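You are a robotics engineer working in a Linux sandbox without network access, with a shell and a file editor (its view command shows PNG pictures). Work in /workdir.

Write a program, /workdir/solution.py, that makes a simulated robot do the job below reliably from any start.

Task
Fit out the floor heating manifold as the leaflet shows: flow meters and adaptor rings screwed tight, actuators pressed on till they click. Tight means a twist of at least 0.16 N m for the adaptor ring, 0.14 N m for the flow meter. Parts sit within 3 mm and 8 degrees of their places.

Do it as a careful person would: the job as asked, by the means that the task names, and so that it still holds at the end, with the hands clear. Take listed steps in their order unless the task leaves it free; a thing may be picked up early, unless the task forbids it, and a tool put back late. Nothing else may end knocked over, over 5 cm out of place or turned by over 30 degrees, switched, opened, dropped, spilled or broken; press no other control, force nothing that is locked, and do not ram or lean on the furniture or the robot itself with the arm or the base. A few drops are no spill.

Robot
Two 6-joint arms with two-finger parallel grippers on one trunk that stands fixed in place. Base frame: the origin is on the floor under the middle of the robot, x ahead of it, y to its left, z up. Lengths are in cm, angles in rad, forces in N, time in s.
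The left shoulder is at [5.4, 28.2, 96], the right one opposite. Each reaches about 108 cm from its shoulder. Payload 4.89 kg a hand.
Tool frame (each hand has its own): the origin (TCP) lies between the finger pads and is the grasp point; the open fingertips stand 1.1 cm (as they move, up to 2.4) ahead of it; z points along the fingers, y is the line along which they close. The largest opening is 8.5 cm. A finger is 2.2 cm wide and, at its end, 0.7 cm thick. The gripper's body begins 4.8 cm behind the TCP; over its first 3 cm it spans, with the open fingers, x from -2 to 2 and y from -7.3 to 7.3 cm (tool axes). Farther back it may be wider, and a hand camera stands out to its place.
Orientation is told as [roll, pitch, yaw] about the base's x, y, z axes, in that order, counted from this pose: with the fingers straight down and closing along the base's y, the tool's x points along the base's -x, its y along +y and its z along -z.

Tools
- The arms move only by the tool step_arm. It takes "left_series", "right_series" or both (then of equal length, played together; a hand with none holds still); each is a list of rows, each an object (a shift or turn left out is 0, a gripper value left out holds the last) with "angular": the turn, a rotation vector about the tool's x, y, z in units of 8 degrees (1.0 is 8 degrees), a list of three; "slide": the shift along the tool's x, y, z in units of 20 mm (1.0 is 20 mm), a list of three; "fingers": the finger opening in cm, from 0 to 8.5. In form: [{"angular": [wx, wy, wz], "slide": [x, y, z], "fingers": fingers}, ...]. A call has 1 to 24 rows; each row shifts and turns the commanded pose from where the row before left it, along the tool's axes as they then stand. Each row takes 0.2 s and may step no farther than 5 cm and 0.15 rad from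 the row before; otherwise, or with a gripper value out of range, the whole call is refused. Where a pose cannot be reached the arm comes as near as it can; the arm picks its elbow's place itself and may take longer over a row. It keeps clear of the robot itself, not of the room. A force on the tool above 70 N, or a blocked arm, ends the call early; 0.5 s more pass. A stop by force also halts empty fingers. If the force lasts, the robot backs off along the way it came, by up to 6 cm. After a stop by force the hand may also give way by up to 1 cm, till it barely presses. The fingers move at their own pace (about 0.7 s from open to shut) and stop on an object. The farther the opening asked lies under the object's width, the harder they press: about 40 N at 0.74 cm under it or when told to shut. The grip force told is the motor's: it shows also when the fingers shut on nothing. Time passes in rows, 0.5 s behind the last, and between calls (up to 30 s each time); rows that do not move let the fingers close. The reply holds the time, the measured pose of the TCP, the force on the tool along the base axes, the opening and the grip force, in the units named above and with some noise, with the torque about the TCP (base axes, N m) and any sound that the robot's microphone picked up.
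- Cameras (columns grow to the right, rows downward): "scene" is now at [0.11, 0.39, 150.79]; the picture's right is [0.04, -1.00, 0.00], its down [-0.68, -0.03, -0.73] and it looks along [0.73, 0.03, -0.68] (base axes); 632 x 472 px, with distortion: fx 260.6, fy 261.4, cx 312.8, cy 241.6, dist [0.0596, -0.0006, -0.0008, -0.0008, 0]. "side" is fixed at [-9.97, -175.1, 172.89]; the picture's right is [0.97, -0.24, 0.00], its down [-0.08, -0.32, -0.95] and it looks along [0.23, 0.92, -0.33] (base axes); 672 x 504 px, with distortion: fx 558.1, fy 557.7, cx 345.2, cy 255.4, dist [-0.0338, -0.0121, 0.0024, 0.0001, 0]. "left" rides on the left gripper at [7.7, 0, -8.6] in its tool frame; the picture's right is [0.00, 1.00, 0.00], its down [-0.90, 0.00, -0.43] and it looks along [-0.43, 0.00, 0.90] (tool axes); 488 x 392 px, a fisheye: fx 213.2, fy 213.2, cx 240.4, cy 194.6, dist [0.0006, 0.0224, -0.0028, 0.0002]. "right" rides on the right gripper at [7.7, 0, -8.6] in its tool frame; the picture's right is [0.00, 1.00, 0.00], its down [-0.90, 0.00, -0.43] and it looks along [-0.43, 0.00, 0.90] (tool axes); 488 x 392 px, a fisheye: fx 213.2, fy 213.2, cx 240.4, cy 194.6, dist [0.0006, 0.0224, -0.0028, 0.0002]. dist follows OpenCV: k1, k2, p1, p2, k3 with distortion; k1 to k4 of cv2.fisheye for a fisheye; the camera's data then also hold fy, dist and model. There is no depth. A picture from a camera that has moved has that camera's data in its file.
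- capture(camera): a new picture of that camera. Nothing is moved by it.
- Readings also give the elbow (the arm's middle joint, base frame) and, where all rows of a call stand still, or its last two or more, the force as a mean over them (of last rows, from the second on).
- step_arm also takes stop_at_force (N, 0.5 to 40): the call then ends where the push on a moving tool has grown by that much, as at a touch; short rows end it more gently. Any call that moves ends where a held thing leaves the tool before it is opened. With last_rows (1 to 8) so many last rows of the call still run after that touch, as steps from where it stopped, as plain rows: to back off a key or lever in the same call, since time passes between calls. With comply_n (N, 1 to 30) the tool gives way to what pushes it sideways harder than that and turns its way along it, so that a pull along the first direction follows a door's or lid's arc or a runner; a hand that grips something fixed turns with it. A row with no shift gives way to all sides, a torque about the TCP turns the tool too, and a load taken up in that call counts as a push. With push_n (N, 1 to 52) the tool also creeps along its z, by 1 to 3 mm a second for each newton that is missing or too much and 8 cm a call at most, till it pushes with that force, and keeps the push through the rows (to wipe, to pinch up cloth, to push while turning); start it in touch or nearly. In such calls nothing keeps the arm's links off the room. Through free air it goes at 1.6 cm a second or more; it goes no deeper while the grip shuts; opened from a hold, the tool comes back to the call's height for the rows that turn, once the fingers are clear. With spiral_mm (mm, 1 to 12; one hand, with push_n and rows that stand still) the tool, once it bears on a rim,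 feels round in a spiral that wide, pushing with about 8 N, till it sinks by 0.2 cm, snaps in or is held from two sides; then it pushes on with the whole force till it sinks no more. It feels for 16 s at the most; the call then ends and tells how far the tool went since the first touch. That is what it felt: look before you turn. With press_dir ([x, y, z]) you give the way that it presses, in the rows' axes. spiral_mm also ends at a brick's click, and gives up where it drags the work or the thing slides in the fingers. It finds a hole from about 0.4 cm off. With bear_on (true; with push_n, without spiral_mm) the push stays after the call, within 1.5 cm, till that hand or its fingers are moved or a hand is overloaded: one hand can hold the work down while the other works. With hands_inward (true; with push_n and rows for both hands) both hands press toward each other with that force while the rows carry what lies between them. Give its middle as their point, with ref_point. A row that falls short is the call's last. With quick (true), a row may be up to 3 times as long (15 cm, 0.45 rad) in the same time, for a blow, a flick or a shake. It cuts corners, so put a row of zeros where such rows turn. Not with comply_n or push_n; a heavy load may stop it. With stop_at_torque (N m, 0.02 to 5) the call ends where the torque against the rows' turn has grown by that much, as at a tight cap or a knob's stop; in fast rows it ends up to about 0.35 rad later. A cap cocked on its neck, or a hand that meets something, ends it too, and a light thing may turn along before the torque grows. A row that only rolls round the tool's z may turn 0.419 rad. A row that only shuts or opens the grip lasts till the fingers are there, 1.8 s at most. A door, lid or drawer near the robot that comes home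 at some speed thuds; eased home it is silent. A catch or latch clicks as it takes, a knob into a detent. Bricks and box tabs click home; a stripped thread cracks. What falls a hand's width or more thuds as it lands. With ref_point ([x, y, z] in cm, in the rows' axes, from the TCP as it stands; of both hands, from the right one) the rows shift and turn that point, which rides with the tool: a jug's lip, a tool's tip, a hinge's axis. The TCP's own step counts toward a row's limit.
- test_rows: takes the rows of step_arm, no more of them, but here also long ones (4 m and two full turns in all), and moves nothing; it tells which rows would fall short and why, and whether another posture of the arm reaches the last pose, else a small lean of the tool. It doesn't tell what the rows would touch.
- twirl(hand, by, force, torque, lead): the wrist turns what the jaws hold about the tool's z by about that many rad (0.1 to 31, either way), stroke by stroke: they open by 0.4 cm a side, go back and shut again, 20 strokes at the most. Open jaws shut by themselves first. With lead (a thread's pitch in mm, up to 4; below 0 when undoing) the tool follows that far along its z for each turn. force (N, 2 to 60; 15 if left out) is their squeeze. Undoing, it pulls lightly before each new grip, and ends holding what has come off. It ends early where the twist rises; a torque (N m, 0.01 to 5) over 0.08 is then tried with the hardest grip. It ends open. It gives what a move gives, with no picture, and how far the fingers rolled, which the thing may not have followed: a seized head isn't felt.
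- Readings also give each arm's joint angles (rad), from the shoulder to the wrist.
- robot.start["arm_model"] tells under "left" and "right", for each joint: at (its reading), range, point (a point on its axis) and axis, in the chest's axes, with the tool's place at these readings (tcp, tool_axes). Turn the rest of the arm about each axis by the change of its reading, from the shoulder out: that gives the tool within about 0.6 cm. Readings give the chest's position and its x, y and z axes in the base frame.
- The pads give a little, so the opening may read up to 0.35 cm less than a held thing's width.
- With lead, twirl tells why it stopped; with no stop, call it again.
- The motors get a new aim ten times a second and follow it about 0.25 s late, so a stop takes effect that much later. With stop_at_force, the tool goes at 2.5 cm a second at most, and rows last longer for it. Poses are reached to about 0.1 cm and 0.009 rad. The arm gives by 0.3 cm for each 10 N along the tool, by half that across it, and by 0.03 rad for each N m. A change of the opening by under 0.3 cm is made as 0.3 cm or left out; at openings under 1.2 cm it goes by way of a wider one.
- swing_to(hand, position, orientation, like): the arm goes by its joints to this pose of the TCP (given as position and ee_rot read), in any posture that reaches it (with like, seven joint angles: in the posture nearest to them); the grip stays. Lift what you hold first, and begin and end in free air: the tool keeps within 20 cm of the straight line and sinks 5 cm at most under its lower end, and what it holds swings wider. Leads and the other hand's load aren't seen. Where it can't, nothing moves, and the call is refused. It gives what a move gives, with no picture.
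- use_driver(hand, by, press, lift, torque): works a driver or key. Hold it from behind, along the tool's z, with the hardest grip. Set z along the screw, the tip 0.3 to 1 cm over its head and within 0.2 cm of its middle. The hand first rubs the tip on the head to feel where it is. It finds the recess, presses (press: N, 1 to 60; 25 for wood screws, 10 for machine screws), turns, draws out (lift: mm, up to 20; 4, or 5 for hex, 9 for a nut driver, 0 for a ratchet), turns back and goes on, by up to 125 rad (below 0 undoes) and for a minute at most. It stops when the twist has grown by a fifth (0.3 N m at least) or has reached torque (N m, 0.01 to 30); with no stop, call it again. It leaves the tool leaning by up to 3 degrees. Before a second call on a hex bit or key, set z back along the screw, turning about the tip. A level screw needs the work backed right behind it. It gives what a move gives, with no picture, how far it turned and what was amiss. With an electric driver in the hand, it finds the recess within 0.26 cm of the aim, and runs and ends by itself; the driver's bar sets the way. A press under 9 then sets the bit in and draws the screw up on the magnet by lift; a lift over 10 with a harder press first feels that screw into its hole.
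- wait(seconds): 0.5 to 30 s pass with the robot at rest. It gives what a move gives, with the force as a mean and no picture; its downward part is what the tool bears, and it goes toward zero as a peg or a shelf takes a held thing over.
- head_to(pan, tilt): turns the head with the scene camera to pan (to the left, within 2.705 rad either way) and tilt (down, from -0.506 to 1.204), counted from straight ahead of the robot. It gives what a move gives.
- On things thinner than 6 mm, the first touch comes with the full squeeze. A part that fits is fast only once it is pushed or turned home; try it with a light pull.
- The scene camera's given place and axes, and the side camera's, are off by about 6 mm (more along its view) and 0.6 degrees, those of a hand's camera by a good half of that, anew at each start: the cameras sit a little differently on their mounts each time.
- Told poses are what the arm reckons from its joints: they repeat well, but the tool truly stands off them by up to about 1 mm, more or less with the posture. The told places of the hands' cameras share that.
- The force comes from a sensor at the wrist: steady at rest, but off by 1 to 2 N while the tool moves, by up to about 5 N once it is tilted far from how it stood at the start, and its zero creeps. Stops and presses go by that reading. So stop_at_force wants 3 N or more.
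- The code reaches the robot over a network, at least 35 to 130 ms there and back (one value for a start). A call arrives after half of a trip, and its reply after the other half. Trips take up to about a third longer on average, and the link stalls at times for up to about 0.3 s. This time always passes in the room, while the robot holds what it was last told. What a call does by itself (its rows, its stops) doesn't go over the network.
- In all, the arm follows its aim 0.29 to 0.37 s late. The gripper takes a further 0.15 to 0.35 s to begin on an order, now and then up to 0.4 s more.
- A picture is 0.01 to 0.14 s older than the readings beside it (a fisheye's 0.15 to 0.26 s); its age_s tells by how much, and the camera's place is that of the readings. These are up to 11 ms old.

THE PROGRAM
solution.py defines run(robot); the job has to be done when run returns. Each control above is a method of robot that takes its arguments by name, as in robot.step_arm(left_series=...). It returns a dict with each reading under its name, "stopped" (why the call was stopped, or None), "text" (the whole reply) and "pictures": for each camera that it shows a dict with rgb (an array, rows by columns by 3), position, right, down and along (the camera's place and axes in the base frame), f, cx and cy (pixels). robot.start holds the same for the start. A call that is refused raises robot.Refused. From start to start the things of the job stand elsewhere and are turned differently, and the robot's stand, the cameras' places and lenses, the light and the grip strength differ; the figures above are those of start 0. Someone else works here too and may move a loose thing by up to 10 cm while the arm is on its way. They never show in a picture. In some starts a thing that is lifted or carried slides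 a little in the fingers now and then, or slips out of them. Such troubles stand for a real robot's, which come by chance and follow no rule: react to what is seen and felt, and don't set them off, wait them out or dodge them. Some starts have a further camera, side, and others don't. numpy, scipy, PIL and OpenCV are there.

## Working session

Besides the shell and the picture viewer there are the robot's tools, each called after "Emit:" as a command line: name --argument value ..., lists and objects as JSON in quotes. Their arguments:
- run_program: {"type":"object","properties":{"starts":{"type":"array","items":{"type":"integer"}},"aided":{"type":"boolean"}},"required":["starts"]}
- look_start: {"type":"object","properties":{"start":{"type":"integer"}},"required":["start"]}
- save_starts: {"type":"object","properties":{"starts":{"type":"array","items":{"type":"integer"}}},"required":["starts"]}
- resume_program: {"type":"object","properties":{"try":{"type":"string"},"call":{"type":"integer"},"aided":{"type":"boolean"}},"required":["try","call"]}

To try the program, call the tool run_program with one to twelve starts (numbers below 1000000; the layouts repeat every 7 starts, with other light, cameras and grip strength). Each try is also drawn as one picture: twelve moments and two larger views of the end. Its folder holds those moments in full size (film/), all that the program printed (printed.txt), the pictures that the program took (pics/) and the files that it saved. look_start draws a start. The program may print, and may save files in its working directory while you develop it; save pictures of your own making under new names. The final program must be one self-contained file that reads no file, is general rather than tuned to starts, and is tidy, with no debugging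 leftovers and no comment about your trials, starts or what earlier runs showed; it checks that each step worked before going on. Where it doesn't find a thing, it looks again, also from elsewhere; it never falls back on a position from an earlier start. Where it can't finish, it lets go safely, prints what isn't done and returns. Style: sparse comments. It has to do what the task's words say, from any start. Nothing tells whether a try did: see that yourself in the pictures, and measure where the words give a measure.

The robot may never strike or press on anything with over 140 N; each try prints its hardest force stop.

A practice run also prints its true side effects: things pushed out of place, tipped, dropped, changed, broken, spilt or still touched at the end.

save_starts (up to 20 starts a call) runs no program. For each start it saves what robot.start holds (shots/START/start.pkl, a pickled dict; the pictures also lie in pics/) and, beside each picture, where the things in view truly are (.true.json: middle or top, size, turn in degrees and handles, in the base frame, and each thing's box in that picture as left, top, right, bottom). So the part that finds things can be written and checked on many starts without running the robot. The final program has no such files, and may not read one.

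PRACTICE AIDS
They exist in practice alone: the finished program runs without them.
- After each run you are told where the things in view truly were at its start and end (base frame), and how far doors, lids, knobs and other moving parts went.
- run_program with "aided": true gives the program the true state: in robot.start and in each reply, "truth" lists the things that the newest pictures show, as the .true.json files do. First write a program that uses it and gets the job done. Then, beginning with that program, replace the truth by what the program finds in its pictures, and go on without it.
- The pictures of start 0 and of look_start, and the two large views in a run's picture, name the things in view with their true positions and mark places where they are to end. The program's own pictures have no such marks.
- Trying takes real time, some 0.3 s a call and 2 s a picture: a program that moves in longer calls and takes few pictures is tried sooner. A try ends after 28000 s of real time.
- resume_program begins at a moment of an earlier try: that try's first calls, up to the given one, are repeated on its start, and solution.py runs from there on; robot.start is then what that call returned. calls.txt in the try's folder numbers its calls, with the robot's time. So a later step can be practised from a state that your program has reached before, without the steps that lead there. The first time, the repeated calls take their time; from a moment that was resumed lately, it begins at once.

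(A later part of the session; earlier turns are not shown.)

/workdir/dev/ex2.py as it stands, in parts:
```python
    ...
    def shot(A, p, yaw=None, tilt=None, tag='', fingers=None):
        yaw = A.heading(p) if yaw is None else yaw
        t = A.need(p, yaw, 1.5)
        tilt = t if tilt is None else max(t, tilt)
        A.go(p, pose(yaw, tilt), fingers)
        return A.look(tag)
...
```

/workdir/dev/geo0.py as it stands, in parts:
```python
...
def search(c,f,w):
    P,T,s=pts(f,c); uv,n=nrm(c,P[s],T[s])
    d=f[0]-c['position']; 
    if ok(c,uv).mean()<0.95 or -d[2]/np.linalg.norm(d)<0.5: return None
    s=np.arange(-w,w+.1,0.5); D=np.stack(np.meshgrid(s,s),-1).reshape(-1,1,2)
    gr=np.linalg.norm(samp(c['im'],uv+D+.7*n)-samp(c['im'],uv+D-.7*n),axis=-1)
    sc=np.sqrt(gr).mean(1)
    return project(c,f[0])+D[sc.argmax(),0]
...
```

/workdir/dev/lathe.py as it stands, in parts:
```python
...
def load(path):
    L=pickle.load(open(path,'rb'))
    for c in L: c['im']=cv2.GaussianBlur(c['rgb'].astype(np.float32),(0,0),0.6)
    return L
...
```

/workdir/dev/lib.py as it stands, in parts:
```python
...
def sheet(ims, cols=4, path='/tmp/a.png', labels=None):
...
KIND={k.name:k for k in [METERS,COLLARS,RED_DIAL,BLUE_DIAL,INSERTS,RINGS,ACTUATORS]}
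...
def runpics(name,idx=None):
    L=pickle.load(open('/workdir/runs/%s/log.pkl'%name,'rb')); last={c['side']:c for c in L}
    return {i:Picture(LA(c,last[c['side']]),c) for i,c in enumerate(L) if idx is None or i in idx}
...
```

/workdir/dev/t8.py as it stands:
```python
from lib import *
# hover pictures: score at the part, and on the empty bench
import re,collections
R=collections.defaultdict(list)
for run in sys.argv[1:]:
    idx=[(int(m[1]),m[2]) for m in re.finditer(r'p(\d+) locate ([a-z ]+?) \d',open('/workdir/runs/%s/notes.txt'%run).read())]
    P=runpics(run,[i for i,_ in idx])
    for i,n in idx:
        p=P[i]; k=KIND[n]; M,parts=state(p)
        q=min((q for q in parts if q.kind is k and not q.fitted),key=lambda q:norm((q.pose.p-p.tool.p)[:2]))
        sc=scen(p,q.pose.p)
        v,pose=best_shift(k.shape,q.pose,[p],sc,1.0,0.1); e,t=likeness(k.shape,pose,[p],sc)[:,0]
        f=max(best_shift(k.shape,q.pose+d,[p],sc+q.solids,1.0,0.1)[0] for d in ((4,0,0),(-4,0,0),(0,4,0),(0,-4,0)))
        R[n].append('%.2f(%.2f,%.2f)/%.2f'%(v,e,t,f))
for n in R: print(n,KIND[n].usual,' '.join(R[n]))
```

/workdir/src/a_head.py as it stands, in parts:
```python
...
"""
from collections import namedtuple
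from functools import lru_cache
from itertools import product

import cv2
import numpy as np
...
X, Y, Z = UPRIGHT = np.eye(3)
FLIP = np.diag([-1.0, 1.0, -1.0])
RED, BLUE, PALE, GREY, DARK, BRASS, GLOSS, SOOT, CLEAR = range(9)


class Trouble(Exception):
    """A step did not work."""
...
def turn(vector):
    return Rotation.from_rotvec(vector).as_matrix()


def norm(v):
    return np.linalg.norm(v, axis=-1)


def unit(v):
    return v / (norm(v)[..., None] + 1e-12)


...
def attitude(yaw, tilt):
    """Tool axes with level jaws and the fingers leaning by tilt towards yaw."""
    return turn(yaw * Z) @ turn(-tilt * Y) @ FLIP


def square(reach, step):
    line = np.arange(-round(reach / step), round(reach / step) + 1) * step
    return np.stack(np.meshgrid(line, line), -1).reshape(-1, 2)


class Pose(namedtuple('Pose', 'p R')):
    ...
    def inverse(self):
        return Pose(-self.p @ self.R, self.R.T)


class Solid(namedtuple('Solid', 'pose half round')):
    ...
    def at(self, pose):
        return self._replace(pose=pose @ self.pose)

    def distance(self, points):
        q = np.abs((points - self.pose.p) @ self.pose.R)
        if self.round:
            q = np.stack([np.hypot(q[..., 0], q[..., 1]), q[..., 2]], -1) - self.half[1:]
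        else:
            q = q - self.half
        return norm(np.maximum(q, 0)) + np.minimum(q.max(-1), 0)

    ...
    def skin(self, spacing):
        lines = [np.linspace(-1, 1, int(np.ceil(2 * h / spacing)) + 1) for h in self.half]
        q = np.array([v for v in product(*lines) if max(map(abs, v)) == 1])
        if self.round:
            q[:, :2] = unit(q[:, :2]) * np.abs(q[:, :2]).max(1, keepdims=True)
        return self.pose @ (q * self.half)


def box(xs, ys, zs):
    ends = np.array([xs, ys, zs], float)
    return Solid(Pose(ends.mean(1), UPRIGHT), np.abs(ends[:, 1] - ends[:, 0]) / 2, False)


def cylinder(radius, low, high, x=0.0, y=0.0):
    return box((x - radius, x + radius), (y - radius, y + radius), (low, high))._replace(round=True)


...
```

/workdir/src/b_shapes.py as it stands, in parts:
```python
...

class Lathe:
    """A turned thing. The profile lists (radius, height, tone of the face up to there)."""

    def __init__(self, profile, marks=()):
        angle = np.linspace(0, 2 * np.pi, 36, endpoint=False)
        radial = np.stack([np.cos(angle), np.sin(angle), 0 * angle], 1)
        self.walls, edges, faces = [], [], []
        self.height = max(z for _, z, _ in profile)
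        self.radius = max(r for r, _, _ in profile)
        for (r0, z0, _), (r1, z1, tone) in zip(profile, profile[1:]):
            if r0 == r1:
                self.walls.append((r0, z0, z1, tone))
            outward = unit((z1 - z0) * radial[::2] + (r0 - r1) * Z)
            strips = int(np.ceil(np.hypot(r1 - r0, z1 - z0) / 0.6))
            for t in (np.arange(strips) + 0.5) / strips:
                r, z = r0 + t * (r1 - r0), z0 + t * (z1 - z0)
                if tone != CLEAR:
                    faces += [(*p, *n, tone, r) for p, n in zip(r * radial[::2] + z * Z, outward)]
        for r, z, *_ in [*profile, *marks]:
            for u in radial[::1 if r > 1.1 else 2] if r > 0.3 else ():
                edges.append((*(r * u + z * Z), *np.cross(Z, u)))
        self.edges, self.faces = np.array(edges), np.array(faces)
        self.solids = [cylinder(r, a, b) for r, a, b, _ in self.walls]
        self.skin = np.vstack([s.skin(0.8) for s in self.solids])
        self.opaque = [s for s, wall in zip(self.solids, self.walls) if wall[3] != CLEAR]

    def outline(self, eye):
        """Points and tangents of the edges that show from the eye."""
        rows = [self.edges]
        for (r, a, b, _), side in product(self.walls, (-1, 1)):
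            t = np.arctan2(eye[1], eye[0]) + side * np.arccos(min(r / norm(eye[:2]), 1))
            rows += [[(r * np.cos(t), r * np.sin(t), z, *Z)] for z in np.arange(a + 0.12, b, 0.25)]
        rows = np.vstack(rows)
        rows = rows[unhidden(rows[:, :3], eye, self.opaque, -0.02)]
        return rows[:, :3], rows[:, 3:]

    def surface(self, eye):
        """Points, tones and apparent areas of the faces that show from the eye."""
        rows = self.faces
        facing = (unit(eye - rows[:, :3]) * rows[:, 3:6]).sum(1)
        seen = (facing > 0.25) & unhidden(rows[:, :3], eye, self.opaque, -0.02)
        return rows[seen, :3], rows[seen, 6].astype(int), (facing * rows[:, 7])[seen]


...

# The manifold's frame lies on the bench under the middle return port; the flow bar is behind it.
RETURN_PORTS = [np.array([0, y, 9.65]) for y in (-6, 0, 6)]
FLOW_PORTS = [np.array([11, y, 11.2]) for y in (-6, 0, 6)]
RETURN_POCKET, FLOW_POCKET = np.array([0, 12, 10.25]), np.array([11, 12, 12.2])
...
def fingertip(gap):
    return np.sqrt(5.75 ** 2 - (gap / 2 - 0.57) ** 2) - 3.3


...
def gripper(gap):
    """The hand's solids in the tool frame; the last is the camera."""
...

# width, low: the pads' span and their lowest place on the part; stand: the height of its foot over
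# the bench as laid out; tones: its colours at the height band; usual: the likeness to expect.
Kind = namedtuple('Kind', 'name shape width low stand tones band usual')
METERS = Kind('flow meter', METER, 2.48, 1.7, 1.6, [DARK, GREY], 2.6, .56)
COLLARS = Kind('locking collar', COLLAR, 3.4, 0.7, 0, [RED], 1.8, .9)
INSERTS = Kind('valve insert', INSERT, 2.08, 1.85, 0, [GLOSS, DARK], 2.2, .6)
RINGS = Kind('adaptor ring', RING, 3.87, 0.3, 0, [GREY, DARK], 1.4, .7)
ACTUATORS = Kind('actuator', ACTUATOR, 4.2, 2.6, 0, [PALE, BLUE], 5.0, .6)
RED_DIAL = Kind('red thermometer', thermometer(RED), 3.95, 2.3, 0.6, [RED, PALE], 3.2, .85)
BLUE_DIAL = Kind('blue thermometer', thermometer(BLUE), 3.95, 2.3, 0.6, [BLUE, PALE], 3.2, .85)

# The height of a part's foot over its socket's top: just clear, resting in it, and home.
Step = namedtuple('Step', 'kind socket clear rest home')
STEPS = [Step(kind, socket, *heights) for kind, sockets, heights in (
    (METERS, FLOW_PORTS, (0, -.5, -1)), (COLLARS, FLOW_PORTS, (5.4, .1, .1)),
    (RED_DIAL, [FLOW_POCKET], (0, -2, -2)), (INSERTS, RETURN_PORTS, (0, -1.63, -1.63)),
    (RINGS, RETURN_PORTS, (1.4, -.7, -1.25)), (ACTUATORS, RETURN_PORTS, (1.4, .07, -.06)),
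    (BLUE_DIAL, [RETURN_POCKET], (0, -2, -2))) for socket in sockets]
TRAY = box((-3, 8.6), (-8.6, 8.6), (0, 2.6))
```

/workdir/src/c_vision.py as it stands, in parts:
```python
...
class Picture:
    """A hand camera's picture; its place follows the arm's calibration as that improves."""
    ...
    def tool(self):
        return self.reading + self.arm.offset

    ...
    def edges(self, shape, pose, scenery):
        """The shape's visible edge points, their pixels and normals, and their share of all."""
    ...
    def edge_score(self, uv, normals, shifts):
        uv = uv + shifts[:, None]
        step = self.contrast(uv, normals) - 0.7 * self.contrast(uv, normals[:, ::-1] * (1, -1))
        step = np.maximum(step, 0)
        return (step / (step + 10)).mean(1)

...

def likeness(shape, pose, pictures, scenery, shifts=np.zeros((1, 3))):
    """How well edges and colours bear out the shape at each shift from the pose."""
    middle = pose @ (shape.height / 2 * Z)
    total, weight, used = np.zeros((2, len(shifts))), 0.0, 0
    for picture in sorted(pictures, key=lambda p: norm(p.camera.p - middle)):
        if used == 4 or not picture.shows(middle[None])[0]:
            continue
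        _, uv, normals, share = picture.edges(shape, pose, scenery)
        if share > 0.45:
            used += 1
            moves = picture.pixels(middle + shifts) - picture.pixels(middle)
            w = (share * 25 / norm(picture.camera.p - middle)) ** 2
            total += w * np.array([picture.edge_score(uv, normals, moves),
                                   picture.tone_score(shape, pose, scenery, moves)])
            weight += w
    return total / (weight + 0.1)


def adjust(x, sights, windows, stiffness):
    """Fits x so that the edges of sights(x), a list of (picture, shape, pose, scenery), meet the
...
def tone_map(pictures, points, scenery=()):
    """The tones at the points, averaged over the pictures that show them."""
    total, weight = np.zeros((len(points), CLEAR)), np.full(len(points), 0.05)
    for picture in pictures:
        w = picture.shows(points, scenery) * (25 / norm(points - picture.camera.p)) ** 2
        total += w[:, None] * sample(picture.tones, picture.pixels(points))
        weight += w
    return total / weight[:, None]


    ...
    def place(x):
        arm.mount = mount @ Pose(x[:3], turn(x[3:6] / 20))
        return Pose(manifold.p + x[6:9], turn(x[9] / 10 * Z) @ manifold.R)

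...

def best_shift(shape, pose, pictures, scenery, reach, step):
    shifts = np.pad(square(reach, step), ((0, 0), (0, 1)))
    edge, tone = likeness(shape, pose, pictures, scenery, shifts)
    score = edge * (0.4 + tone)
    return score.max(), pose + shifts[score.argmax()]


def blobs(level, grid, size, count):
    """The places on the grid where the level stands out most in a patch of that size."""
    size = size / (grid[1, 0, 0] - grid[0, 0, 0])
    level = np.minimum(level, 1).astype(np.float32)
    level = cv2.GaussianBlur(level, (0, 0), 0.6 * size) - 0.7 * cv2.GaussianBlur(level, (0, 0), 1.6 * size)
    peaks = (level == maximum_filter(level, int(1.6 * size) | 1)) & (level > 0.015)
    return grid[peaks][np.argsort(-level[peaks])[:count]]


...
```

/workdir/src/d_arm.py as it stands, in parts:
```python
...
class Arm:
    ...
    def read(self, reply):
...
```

```bash
cd /workdir; python - <<'EOF'
p='src/b_shapes.py'; s=open(p).read()
a=s.index('class Lathe:'); b=s.index('# The manifold\'s frame')
s=s[:a]+'''class Lathe:
    """A turned thing. The profile runs up its outside and down its inside, as (radius, height,
    tone of the face up to there). The stub is a pin or sight glass on top; marks are further edges."""

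    def __init__(self, profile, stub=None, marks=()):
        angle = np.linspace(0, 2 * np.pi, 36, endpoint=False)
        radial = np.stack([np.cos(angle), np.sin(angle), 0 * angle], 1)
        self.walls, edges, faces = [], [], []
        for (r0, z0, _), (r1, z1, tone) in zip(profile, profile[1:]):
            if r0 == r1 and z0 < z1:
                self.walls.append((r0, z0, z1))
            outward = unit((z1 - z0) * radial[::2] + (r0 - r1) * Z)
            strips = int(np.ceil(np.hypot(r1 - r0, z1 - z0) / 0.6))
            for t in (np.arange(strips) + 0.5) / strips if tone is not None else ():
                r, z = r0 + t * (r1 - r0), z0 + t * (z1 - z0)
                faces += [(*p, *n, tone, r) for p, n in zip(r * radial[::2] + z * Z, outward)]
        if stub:
            self.walls.append(stub)
            marks = [*marks, stub[::2]]
        for r, z, *_ in dict.fromkeys([corner[:2] for corner in profile] + list(marks)):
            for u in radial[::1 if r > 1.1 else 2] if r > 0.3 else ():
                edges.append((*(r * u + z * Z), *np.cross(Z, u)))
        self.edges, self.faces = np.array(edges), np.array(faces)
        self.radius, self.height = max(self.walls)[0], max(z for _, _, z in self.walls)
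        self.solids = [cylinder(*wall) for wall in self.walls]
        self.skin = np.vstack([s.skin(0.8) for s in self.solids])
        corners = np.rint(self.cell(*np.array([corner[:2] for corner in profile]).T)).astype(np.int32)
        section = cv2.fillPoly(np.zeros((400, 100), np.uint8), [corners], 1)
        self.section = cv2.erode(section, np.ones((5, 5)))

    @staticmethod
    def cell(r, z):
        return np.stack([np.minimum(r * 40, 99), np.clip((z + 3) * 40, 0, 399)], -1)

    def exposed(self, points, eye):
        ray = points[:, None] + np.arange(0.1, 4.6, 0.14)[:, None] * unit(eye - points)[:, None]
        cell = np.rint(self.cell(np.hypot(ray[..., 0], ray[..., 1]), ray[..., 2])).astype(int)
        return ~self.section[cell[..., 1], cell[..., 0]].any(1)

    def outline(self, eye):
        """Points and tangents of the edges that show from the eye."""
        rows = [self.edges]
        for (r, a, b), side in product(self.walls, (-1, 1)):
            t = np.arctan2(eye[1], eye[0]) + side * np.arccos(min(r / norm(eye[:2]), 1))
            rows += [[(r * np.cos(t), r * np.sin(t), z, *Z)] for z in np.arange(a + 0.12, b, 0.25)]
        rows = np.vstack(rows)
        rows = rows[self.exposed(rows[:, :3], eye)]
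        return rows[:, :3], rows[:, 3:]

    def surface(self, eye):
        """Points, tones and apparent areas of the faces that show from the eye."""
        facing = (unit(eye - self.faces[:, :3]) * self.faces[:, 3:6]).sum(1)
        rows, facing = self.faces[facing > 0.25], facing[facing > 0.25]
        seen = self.exposed(rows[:, :3], eye)
        return rows[seen, :3], rows[seen, 6].astype(int), (facing * rows[:, 7])[seen]


def tube(outer, inner, height):
    return Lathe([(outer, -height, None), (outer, 0, BRASS), (inner, 0, BRASS), (0, 0, None),
                  (0, -height, None)])


def thermometer(tone):
    return Lathe([(0, 0, None), (.42, 0, SOOT), (.42, 2, SOOT), (1.94, 2, tone), (1.94, 3.3, tone),
                  (1.64, 3.3, tone), (0, 3.3, PALE)])


METER = Lathe([(0, 0, None), (.92, 0, BRASS), (.92, 1, BRASS), (1.15, 1, BRASS), (1.15, 1.75, BRASS),
               (1.24, 1.75, DARK), (1.24, 2.95, DARK), (.8, 2.95, SOOT), (0, 2.95, None)],
              (.8, 2.95, 6.4), [(.52, 5.65)])
COLLAR = Lathe([(1.4, 0, None), (1.67, 0, RED), (1.67, 2.2, RED), (.86, 2.2, RED), (.86, 1.85, RED),
                (1.4, 1.85, RED), (1.4, 0, RED)])
INSERT = Lathe([(0, 0, None), (.84, 0, BRASS), (.84, 1.63, BRASS), (1.03, 1.63, BRASS),
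                (1.03, 2.49, BRASS), (0, 2.49, GLOSS)], (.17, 2.49, 3), [(.86, .66)])
RING = Lathe([(1.5, 0, None), (1.94, 0, GREY), (1.94, 1.15, GREY), (1.6, 1.15, GREY), (1.6, 1.9, GREY),
              (1.12, 1.9, GREY), (1.12, 1.25, SOOT), (1.5, 1.25, SOOT), (1.5, 0, SOOT)])
ACTUATOR = Lathe([(0, 1.45, None), (1.65, 1.45, SOOT), (1.65, 0, SOOT), (2.1, 0, PALE), (2.1, 5, PALE),
                  (.82, 5.08, PALE), (0, 5.08, BLUE)], marks=[(2.1, 1.38)])

'''+s[b:]
open(p,'w').write(s)
p='src/a_head.py'; s=open(p).read()
s=s.replace("GLOSS, SOOT, CLEAR = range(9)","GLOSS, SOOT = TONES = range(8)")
open(p,'w').write(s)
p='src/c_vision.py'; s=open(p).read()
s=s.replace("(len(points), CLEAR)","(len(points), len(TONES))")
open(p,'w').write(s)
EOF
cd dev; python t8.py 011_start0 011_start1 011_start3 011_start4
cat > t10.py <<'EOF'
from lib import *
import re,collections
def axial(p,k,hold):
    zs=np.arange(-1.2,0.81,0.05); v=[]
    for z in zs:
        _,uv,n,sh=p.edges(k.shape,p.tool@hold@Pose(z*Z,UPRIGHT),())
        v.append(p.edge_score(uv,n,np.array([[-.7,0],[0,0],[.7,0]])).max())
    v=np.array(v); return zs[v.argmax()],v.max()
def true(p,k,hold):
    pose=p.tool@hold; mid=pose@(k.shape.height/2*Z)
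    t=min((np.array(t['centre'])-mid for t in p.shot['truth'] if k.name in t['name']),key=norm,default=np.full(3,9.))
    return t[2] if norm(t)<2 else np.nan
R=collections.defaultdict(list)
for run in sys.argv[1:]:
    idx=[int(m[1]) for m in re.finditer(r'p(\d+) hold',open('/workdir/runs/%s/notes.txt'%run).read())]
    P=runpics(run,idx)
    for i in idx:
        if i+1 in idx:
            k=KIND[P[i].shot['load'][0]]; hold=Pose(*P[i].shot['load'][1])
            a,b=axial(P[i],k,hold),axial(P[i+1],k,hold); ta,tb=true(P[i],k,hold),true(P[i+1],k,hold)
            R[k.name].append((a[0],b[0]-a[0],tb-ta,b[1]/a[1],a[1],ta))
            if abs(b[0]-a[0])>0.2 or abs(tb-ta)>0.2 or b[1]/a[1]<0.8: print(run,i,k.name,np.array(R[k.name][-1]))
for n,r in R.items():
    r=np.array(r); print(n,len(r),'first %.2f+-%.2f'%(r[:,0].mean(),r[:,0].std()),'truefirst %.2f'%np.nanmean(r[:,5]),'err %.2f+-%.2f'%(np.nanmean(r[:,1]-r[:,2]),np.nanstd(r[:,1]-r[:,2])),'ratio %.2f..%.2f'%(r[:,3].min(),r[:,3].max()),'score %.2f..%.2f'%(r[:,4].min(),r[:,4].max()))
EOF
python t10.py 011_start1 011_start3 012_start1{2,3,4,5,6,7,8,9}
```

```text
flow meter 0.56 0.56(0.52,0.65)/0.23 0.58(0.56,0.64)/0.26 0.60(0.56,0.67)/0.14 0.60(0.56,0.67)/0.24 0.62(0.58,0.69)/0.33 0.65(0.61,0.67)/0.08 0.53(0.54,0.58)/0.19 0.53(0.55,0.58)/0.20 0.55(0.53,0.62)/0.20 0.60(0.57,0.65)/0.16 0.48(0.51,0.55)/0.20 0.48(0.49,0.57)/0.20 0.51(0.50,0.62)/0.27
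locking collar 0.9 0.95(0.71,0.94)/0.10 0.95(0.71,0.93)/0.10 0.94(0.70,0.94)/0.10 0.88(0.67,0.93)/0.26 0.89(0.67,0.92)/0.15 0.91(0.68,0.94)/0.11 0.91(0.68,0.93)/0.13 0.88(0.66,0.93)/0.09 0.86(0.64,0.93)/0.11
red thermometer 0.85 0.92(0.68,0.95)/0.12 0.92(0.69,0.93)/0.12
valve insert 0.6 0.78(0.60,0.89)/0.06 0.79(0.60,0.89)/0.06 0.81(0.63,0.88)/0.08 0.00(0.00,0.00)/0.11 0.76(0.58,0.90)/0.06 0.51(0.62,0.43)/0.06 0.48(0.62,0.38)/0.07 0.52(0.63,0.42)/0.07
adaptor ring 0.7 0.63(0.62,0.60)/0.09 0.62(0.57,0.66)/0.08 0.65(0.64,0.62)/0.08 0.80(0.66,0.83)/0.10 0.76(0.63,0.81)/0.11 0.81(0.67,0.82)/0.10
actuator 0.6 0.66(0.50,0.91)/0.08 0.69(0.52,0.90)/0.09 0.63(0.49,0.88)/0.09
blue thermometer 0.85 0.98(0.75,0.91)/0.13
011_start3 50 locking collar [0.   0.3  0.26 1.03 0.71 0.03]
012_start12 63 flow meter [-0.15 -0.55 -0.49  1.21  0.47  0.05]
012_start12 83 flow meter [-0.05 -0.2  -0.21  1.3   0.46  0.09]
012_start13 68 actuator [-0.05 -0.2  -0.02  1.28  0.41  0.  ]
012_start13 92 actuator [ 0.1  -0.2   0.05  1.28  0.42  0.07]
012_start14 84 adaptor ring [-0.35  0.6  -0.1   3.47  0.18  0.17]
012_start15 92 actuator [0.05 0.3  0.   2.53 0.21 0.17]
012_start17 35 actuator [ 0.1  -0.2  -0.04  1.21  0.46  0.11]
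012_start19 55 locking collar [0.   0.35 0.24 1.06 0.64 0.15]
flow meter 29 first -0.02+-0.09 truefirst 0.04 err 0.02+-0.04 ratio 1.05..1.42 score 0.39..0.55
locking collar 29 first 0.01+-0.06 truefirst 0.04 err 0.02+-0.04 ratio 0.99..1.26 score 0.56..0.72
red thermometer 10 first 0.01+-0.07 truefirst 0.08 err 0.05+-0.06 ratio 1.02..1.32 score 0.60..0.75
valve insert 25 first 0.01+-0.08 truefirst 0.05 err 0.02+-0.07 ratio 0.97..1.20 score 0.57..0.73
adaptor ring 29 first 0.03+-0.14 truefirst 0.12 err 0.10+-0.12 ratio 0.93..3.47 score 0.18..0.65
actuator 22 first 0.09+-0.13 truefirst 0.14 err -0.00+-0.11 ratio 1.01..2.53 score 0.21..0.58
blue thermometer 9 first -0.02+-0.06 truefirst 0.03 err 0.00+-0.06 ratio 0.98..1.07 score 0.67..0.78
```

```bash
cd /workdir/dev; cat >> t10.py <<'EOF'
print('absolute, second picture')
for n,r in R.items():
    r=np.array(r); e=r[:,0]+r[:,1]-r[:,2]-r[:,5]; print(n,'err %.2f+-%.2f max %.2f'%(np.nanmean(e),np.nanstd(e),np.nanmax(abs(e))),'score %.2f..%.2f'%((r[:,3]*r[:,4]).min(),(r[:,3]*r[:,4]).max()))
EOF
python t10.py 011_start1 011_start3 012_start1{2,3,4,5,6,7,8,9} | tail -8; python - <<'EOF'
from lib import *
ims=[]
for run,idx in (('012_start14',[84,85]),('012_start15',[92,93]),('012_start17',[59,60,61,62])):
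    for i,p in runpics(run,idx).items(): ims.append(cv2.resize(p.shot['rgb'],None,fx=.65,fy=.65,interpolation=cv2.INTER_AREA))
sheet(ims,4)
EOF
```

```text
absolute, second picture
flow meter err -0.05+-0.08 max 0.26 score 0.50..0.61
locking collar err -0.01+-0.07 max 0.17 score 0.66..0.80
red thermometer err -0.03+-0.07 max 0.19 score 0.71..0.80
valve insert err -0.02+-0.10 max 0.21 score 0.63..0.73
adaptor ring err 0.01+-0.11 max 0.24 score 0.54..0.65
actuator err -0.05+-0.15 max 0.25 score 0.51..0.61
blue thermometer err -0.05+-0.07 max 0.14 score 0.70..0.79
```

View /tmp/a.png

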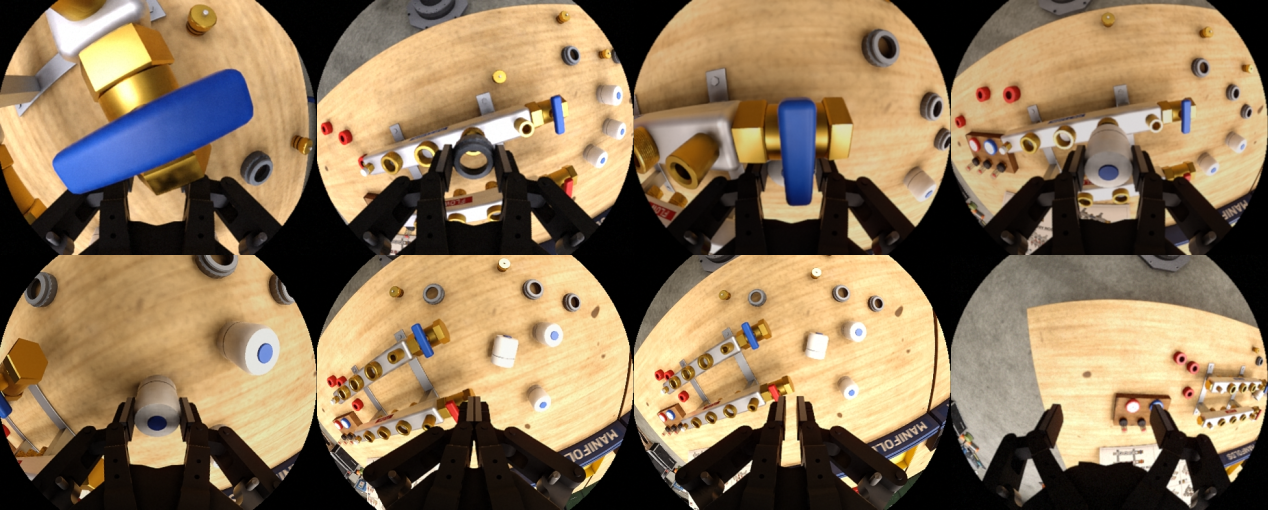

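```bash
cd /workdir; cp -r src /tmp/src_old; python - <<'EOF'
p='src/b_shapes.py'; s=open(p).read()
a=s.index('# width, low: the pads')
s=s[:a]+'''# width, low: the pads' span and their lowest place on the part; stand: the height of its foot over
# the bench as laid out; tones: its colours at the height band; usual: the likeness to expect;
# rests: the tilts of its axis at which it can lie on a flat top, the handiest first.
Kind = namedtuple('Kind', 'name shape width low stand tones band usual rests')
UP, SIDE, DOWN = 0, np.pi / 2, np.pi
METERS = Kind('flow meter', METER, 2.48, 1.7, 1.6, [DARK, GREY], 2.6, .56, (UP, SIDE))
COLLARS = Kind('locking collar', COLLAR, 3.4, .7, 0, [RED], 1.8, .88, (UP, SIDE, DOWN))
INSERTS = Kind('valve insert', INSERT, 2.08, 1.85, 0, [GLOSS, DARK], 2.2, .6, (UP, SIDE))
RINGS = Kind('adaptor ring', RING, 3.87, .3, 0, [GREY, DARK], 1.4, .7, (UP, SIDE, DOWN))
ACTUATORS = Kind('actuator', ACTUATOR, 4.2, 2.6, 0, [PALE, BLUE], 5, .6, (UP, SIDE, DOWN))
RED_DIAL, BLUE_DIAL = DIALS = [
    Kind(f'{name} thermometer', thermometer(tone), 3.95, 2.3, .6, [tone, PALE], 3.2, .85, (.92, SIDE, DOWN))
    for name, tone in (('red', RED), ('blue', BLUE))]

# The height of a part's foot over its socket's top: just clear, resting in it, and home.
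Step = namedtuple('Step', 'kind socket clear rest home')
STEPS = [Step(kind, socket, *heights) for kind, sockets, heights in (
    (METERS, FLOW_PORTS, (0, -.5, -1)), (COLLARS, FLOW_PORTS, (5.4, .1, .1)),
    (RED_DIAL, [FLOW_POCKET], (0, -2, -2)), (INSERTS, RETURN_PORTS, (0, -1.63, -1.63)),
    (RINGS, RETURN_PORTS, (1.4, -.7, -1.25)), (ACTUATORS, RETURN_PORTS, (1.4, .07, -.06)),
    (BLUE_DIAL, [RETURN_POCKET], (0, -2, -2))) for socket in sockets]

# The tray's frame lies on the bench between the two thermometers.
TRAY = box((-3, 8.6), (-8.6, 8.6), (0, 2.6))
METER_HOLES = [(5.5, y, 0) for y in (-5.5, 0, 5.5)]


class Part:
    """A part and its place; step is the step whose socket it sits in."""

    def __init__(self, kind, pose):
        self.kind, self.pose, self.step = kind, pose, None

    @property
    def solids(self):
        return [s.at(self.pose) for s in self.kind.shape.solids]

    @property
    def middle(self):
        return self.pose @ (self.kind.shape.height / 2 * Z)

    @property
    def tilt(self):
        return np.arccos(np.clip(self.pose.R[2, 2], -1, 1))


def lying(kind, point, tilt, yaw):
    """A part's pose at rest on a flat top, with its widest band over the point."""
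    axes = turn(yaw * Z) @ turn(tilt * Y)
    band = np.mean(max(kind.shape.walls)[1:]) * axes[:, 2]
    return Pose(point - (*band[:2], (kind.shape.skin @ axes[2]).min()), axes)
'''
open(p,'w').write(s)

p='src/c_vision.py'; s=open(p).read()
s=s.replace('''def blobs(level''','''def fit_pose(shape, pose, pictures, scenery):
    """Corrects the shape's place and axis by its edges."""
    middle = shape.height / 2 * Z

    def moved(x):
        axes = pose.R @ turn([x[3] / 3, x[4] / 3, 0])
        return Pose(pose @ middle + x[:3] - axes @ middle, axes)

    return moved(adjust(np.zeros(5), lambda x: [(picture, shape, moved(x), scenery) for picture in pictures],
                        (4, 3, 2, 1.4), 2)[0])


def slide_in_hand(picture, kind, hold):
    """How far a held part shows shifted along its axis, and how well its edges agree there."""
    def score(slide):
        pose = picture.tool @ hold @ Pose(slide * Z, UPRIGHT)
        _, uv, normals, _ = picture.edges(kind.shape, pose, ())
        return picture.edge_score(uv, normals, np.outer((-0.7, 0, 0.7), (1, 0))).max()

    return max((score(slide), slide) for slide in np.arange(-1.3, 0.81, 0.05))[::-1]


def blobs(level''')
s=s.replace('''    shifts = np.pad(square(reach, step), ((0, 0), (0, 1)))
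    edge, tone = likeness(shape, pose, pictures, scenery, shifts)
    score = edge * (0.4 + tone)
    return score.max(), pose + shifts[score.argmax()]
''','''    shifts = np.pad(square(reach, step), ((0, 0), (0, 1)))
    score = likeness(kind, pose, pictures, scenery, shifts)
    return score.max(), pose + shifts[score.argmax()]
''').replace("def best_shift(shape, pose,","def best_shift(kind, pose,")
s=s.replace('''def likeness(shape, pose, pictures, scenery, shifts=np.zeros((1, 3))):
    """How well edges and colours bear out the shape at each shift from the pose."""
    middle = pose @ (shape.height / 2 * Z)
''','''def likeness(kind, pose, pictures, scenery, shifts=np.zeros((1, 3))):
    """How well edges and colours bear out such a part at each shift from the pose; 1 is usual."""
    shape = kind.shape
    middle = pose @ (shape.height / 2 * Z)
''').replace('''    return total / (weight + 0.1)
''','''    edge, tone = total / (weight + 0.1)
    return edge * (0.4 + tone) / kind.usual
''')
open(p,'w').write(s)
EOF
cat > src/d_arm.py <<'EOF'


# ---------------------------------------------------------------- the arms

@lru_cache(None)
def hand_skin(gap):
    return np.vstack([s.skin(0.6 if s.pose.p[2] > -5 else 1.3) for s in gripper(gap)])


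class Arm:
    REACH, SIDESTEP, LINK, WRIST = 81.7, 13.4, 10.0, 24.2

    def __init__(self, robot, side):
        self.robot, self.side = robot, side
        self.sign = 1 if side == 'right' else -1
        start = robot.start
        chest = Pose(np.array(start['chest position']), np.array(start['chest axes']).T)
        self.base = chest @ start['arm_model'][side]['point'][0]
        self.offset, self.mount = np.zeros(3), None
        self.load = self.hold = self.span = None
        self.clicked = False
        self.read(start)
        self.aim = self.tool

    def read(self, reply):
        def value(name):
            return np.array(reply[f'{self.side}_{name}'], float)

        axes = Rotation.from_euler('xyz', value('ee_rot')).as_matrix() @ FLIP
        self.reading, self.gap = Pose(value('position'), axes), float(value('finger_gap'))
        self.force, self.torque = value('contact_force'), value('wrist_torque')
        self.stopped = reply['stopped'] or ''
        self.clicked |= bool(re.search('heard:.*(snap|click)', reply['text']))

    @property
    def tool(self):
        return self.reading + self.offset

    def twist(self, point):
        """The torque on the tool about the upright through the point."""
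        return (self.torque + np.cross((self.tool.p - point) / 100, self.force))[2]

    def look(self):
        shot = self.robot.capture(camera=self.side)['pictures'][self.side]
        if self.mount is None:
            axes = np.array([shot['right'], shot['down'], shot['along']]).T
            self.mount = self.reading.inverse() @ Pose(np.array(shot['position']), axes)
        return Picture(self, shot)

    def heading(self, point):
        d = (point - self.base)[:2]
        return np.arctan2(d[1], d[0]) - self.sign * np.arcsin(self.SIDESTEP / norm(d))

    def wrist(self, pose):
        """The wrist's centre, the way of its link, and the arm's forward and sideways directions."""
        centre = pose @ (-self.WRIST * Z)
        forward, sideways, _ = turn(self.heading(centre) * Z).T
        return centre, unit(np.cross(pose.R[:, 2], sideways)), forward, sideways

    def slack(self, pose):
        centre, link, forward, _ = self.wrist(pose)
        span = centre - self.LINK * link - self.base
        return self.REACH - np.hypot(span @ forward, span[2])

    def roll(self, pose):
        link = self.wrist(pose)[1] @ pose.R
        return abs(np.arctan2(link[1], -link[0]))

    def reaches(self, pose):
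        return pose.R[2, 2] < -0.4 and self.slack(pose) > 1.6 and self.roll(pose) < 2.85

    def within_reach(self, pose):
        for _ in range(4):
            pose = pose + self.wrist(pose)[2] * 1.1 * min(self.slack(pose) - 1.5, 0)
        return pose

    def clearance(self, pose, gap, solids, carried=np.zeros((0, 3))):
        """The least distance from the hand, the wrist and the carried points to the solids."""
        centre, link, _, sideways = self.wrist(pose)
        bend = centre - self.LINK * link
        joints = np.vstack([np.linspace(pose @ (-15 * Z), pose @ (-29 * Z), 5),
                            np.linspace(centre, bend - 2 * link, 4),
                            np.linspace(bend, bend - 17 * self.sign * sideways, 6)])
        points = pose @ np.vstack([hand_skin(round(gap, 1)), carried])
        middle, least = pose @ (-4 * Z), 3.0
        for solid in solids:
            away = solid.distance(middle)
            if away < 15:
                least = min(least, solid.distance(points).min())
            if away < 36:
                least = min(least, solid.distance(joints).min() - 4.8)
        return least

    def between(self, a, b):
        """Poses from a to b that never wind the last joint through its stop."""
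        def split(pose):
            down = pose.R[:, 2]
            swing = unit(np.cross(-Z, down)) * np.arccos(np.clip(-down[2], -1, 1))
            level = turn(-swing) @ pose.R @ FLIP
            heading = self.heading(pose @ (-self.WRIST * Z))
            yaw = np.arctan2(level[1, 0], level[0, 0]) - heading
            return np.r_[pose.p, swing, heading + (yaw + np.pi) % (2 * np.pi) - np.pi]

        a, b = split(a), split(b)
        angle = np.hypot(1.1 * norm(b[3:6] - a[3:6]), b[6] - a[6])
        count = int(np.ceil(max(norm(b[:3] - a[:3]) / 4.4, angle / 0.14, 1)))
        return [self.within_reach(Pose(v[:3], turn(v[3:6]) @ attitude(v[6], 0)))
                for v in np.linspace(a, b, count + 1)]

    def play(self, rows, **options):
        for i in range(0, len(rows), 24):
            self.read(self.robot.step_arm(**{f'{self.side}_series': rows[i:i + 24]}, **options))
            if self.stopped:
                self.aim = self.tool
                break
        if self.span and (self.gap < self.span - 0.6 or 'left the tool' in self.stopped):
            self.span = None
            raise Trouble(f'the {self.load.kind.name} slipped out of the fingers')

    def move(self, poses, fingers=None, step=4.6, rest=2, chained=False, **options):
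        """Goes through the poses. In touch with something the hand stands off its aim, so such
        moves are chained to the last aim rather than counted from the reading."""
        rows = rows_through(self.aim if chained else self.tool, poses, step)
        if fingers is not None:
            rows[0]['fingers'] = fingers
        self.aim = poses[-1]
        self.play(rows + [{}] * rest, **options)

    def push_down(self, force, rows, **options):
        self.play([{}] * rows, push_n=force, press_dir=(-Z @ self.tool.R).tolist(), **options)

    def fingers(self, gap):
        self.play([{'fingers': gap}])

    def grip(self, kind):
        self.fingers(0)
        if abs(self.gap - kind.width) > 0.35:
            raise Trouble(f'the fingers missed the {kind.name}')

    def release(self):
        self.load = self.span = None
        self.fingers(min(self.gap + PLAY + 0.1, 8.5))

    def rise(self, height):
        self.move([self.within_reach(self.tool + height * Z)], step=1.2)


def rows_through(here, poses, step=4.6, least=1):
    rows = []
    for pose in poses:
        vector = Rotation.from_matrix(here.R.T @ pose.R).as_rotvec()
        count = int(np.ceil(max(norm(pose.p - here.p) / step, norm(vector) / 0.149, least)))
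        for i in range(count):
            slide = (pose.p - here.p) / count @ here.R @ turn(vector * i / count)
            rows.append({'slide': (slide / 2).tolist(), 'angular': (vector / count / np.radians(8)).tolist()})
        here = pose
    return rows
EOF
sed -i 's/^from collections import namedtuple/import re\nfrom collections import namedtuple/' src/a_head.py
cat > src/e_plan.py <<'EOF'


# ---------------------------------------------------------------- choosing grips

# A way is the tool's poses from the grip out to where it can rise freely.
Approach = namedtuple('Approach', 'cost way')
Plan = namedtuple('Plan', 'cost arm part hold pick put')
RISES = (1.2, 2.5, 4, 6, 8, 10.5, 13)
PLAY = 0.8


def grip_on(kind, tilt, aside=0.0):
    """The tool's pose in the part's frame, with the part's axis that far off the pads' middle."""
    inset = np.clip(0.9 * np.tan(tilt), -0.6, 0.6) + aside
    height = kind.low + 1.1 * abs(np.sin(tilt)) - inset * np.sin(tilt)
    axes = attitude(0, tilt)
    return Pose(height * Z - axes @ (inset, 0, fingertip(kind.width)), axes)


def lean_and_height(kind, grip, tilt):
    """How the tool leans, and how high its tips stay, on a part that rests at that tilt."""
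    tips = grip @ [(x, 0, fingertip(kind.width)) for x in (-1.1, 1.1)]
    ups = [np.array([side * np.sin(tilt), 0, np.cos(tilt)]) for side in (-1, 1)]
    return min((np.arccos(np.clip(-grip.R[:, 2] @ up, -1, 1)), (tips @ up).min() - (kind.shape.skin @ up).min())
               for up in ups)


def socket_grips(kind):
    """Grips that leave the part's foot free, with their costs."""
    found = [(abs(t) * (1.2 if t < 0 else 1), grip_on(kind, t)) for t in np.arange(-0.84, 0.85, 0.06)]
    return found + [(abs(t) + 0.5, grip_on(kind, t, aside))
                    for t, aside in product(np.arange(-0.24, 0.25, 0.06), (-0.6, 0.6))]


def side_grips(kind, before, after):
    """Grips that take a part from rest at one tilt to rest at another, with their costs."""
    _, low, high = max(kind.shape.walls)
    band, tip, found = np.outer(np.linspace(low, high, 21), Z), fingertip(kind.width), []
    for tilt in np.arange(-3.12, 3.13, 0.13):
        axes, options = attitude(0, tilt), []
        for aside, depth in product((0, -.4, .4, -.8, .8), (.1, .35, .6, 1, 1.5)):
            grip = Pose(band[10] - axes @ (aside, 0, tip - depth), axes)
            x, _, z = (grip.inverse() @ band).T
            contact = np.mean((np.abs(x) < 0.95) & (z < tip - 0.15)) * (high - low)
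            (first, over), (second, under) = (lean_and_height(kind, grip, t) for t in (before, after))
            if contact > 0.4 and max(first, second) < 1.1 and over > 0.25 and under > -0.25:
                options.append((max(first, second) + 0.3 / contact + 0.2 * abs(aside), grip))
        found += sorted(options, key=COST)[:3]
    return found


def spun(pose, yaw):
    return Pose(pose.p, pose.R @ turn(yaw * Z))


def crowding(clearance):
    return np.inf if clearance < 0 else 0.6 * max(0.8 - clearance, 0) + 4 * max(0.3 - clearance, 0)


def approach(arm, kind, place, grip, solids, limit, top, loose=False):
    """The best way for the open hand to and from a grip on a part at that place, up to the height
    top. A loose part may be drawn out sideways from under what overhangs it."""
    best, gap, up = Approach(limit, None), kind.width + PLAY, Z @ place.R
    if limit <= 0:
        return best
    carried = grip.inverse() @ kind.shape.skin
    spins = np.arctan2(up[1], up[0]) + np.arange(0, 2 * np.pi, np.pi / 18 if abs(up[2]) > 0.9 else np.pi)
    tools = [spun(place, spin) @ grip for spin in spins]
    for cost, tool in sorted([(0.12 * arm.roll(tool), tool) for tool in tools], key=COST):
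        if cost >= best.cost:
            break
        if not (arm.reaches(tool) and arm.reaches(tool + max(top - tool.p[2], 0) * Z)):
            continue
        snug = arm.clearance(tool, gap, solids)
        for shift in (0, 1, -1, 2.2, -2.2, 4, -4) if loose else (0,):
            way = [tool, tool + (shift * unit(np.cross(tool.R[:, 1], Z)) + 0.3 * Z)][:2 if shift else 1]
            least, base = snug, cost + 0.1 * abs(shift)
            for rise in (0, *RISES)[not shift:]:
                raised = way[-1] + rise * Z
                if base + crowding(least) >= best.cost or (shift and rise < 7 and not arm.reaches(raised)):
                    break
                least = min(least, arm.clearance(raised, gap, solids))
                if loose:
                    least = min(least, 0.25 + min(s.distance(raised @ carried).min() for s in solids))
            else:
                if base + crowding(least) < best.cost:
                    best = Approach(base + crowding(least), way)
    return best


def plan_carry(arms, grips, sources, goals, around_goals):
    """The best arm, part and grip to bring one of the parts to one of the goals. Each source is a
    part, the solids around it and whether it is loose rather than standing in a hole."""
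    best = Plan(4.0, *[None] * 5)
    top = goals[0].p[2] + 7
    for (cost, grip), (handicap, arm), (part, solids, loose) in product(sorted(grips, key=COST), arms, sources):
        cost += handicap
        pick = approach(arm, part.kind, part.pose, grip, solids, best.cost - cost, top, loose)
        for goal in goals if pick.way else ():
            put = approach(arm, part.kind, goal, grip, around_goals, best.cost - cost - pick.cost,
                           top + part.kind.low + 2)
            if put.way:
                best = Plan(cost + pick.cost + put.cost, arm, part, grip.inverse(), pick.way, put.way)
    return best if best.arm else None


def plan_strokes(arms, kind, place, solids):
    """The arm, grip and span of yaws for turning a part about its upright axis."""
    best = (np.inf, None)
    for tilt, (handicap, arm) in product(np.arange(0, 0.75, 0.07), arms):
        if tilt + handicap + 0.8 >= best[0]:
            continue
        grip, run = grip_on(kind, tilt), []
        for yaw in arm.heading(place.p) + np.arange(-2.61, 2.62, 0.145):
            tool = spun(place, yaw) @ grip
            room = arm.clearance(tool, kind.width + PLAY, solids) if arm.reaches(tool) else 0
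            run = (run + [(yaw, room)])[-21:] if room > 0.1 else []
            for first in range(0, len(run) - 3, 2):
                span = yaw - run[first][0]
                cost = tilt + handicap + 2.4 / span + crowding(min(r for _, r in run[first:]) + 0.25)
                if cost < best[0]:
                    best = (cost, (arm, grip, run[first][0], yaw))
    if best[1] is None:
        raise Trouble(f'there is no room to turn the {kind.name}')
    return best[1]
EOF
python - <<'EOF'
p='/workdir/src/a_head.py'; s=open(p).read()
s=s.replace("from itertools import product\n","from itertools import product\nfrom operator import itemgetter\n")
s=s.replace("FLIP = np.diag([-1.0, 1.0, -1.0])\n","FLIP = np.diag([-1.0, 1.0, -1.0])\nCOST = SCORE = itemgetter(0)\n")
open(p,'w').write(s)
EOF
```

```text
(no output)
```

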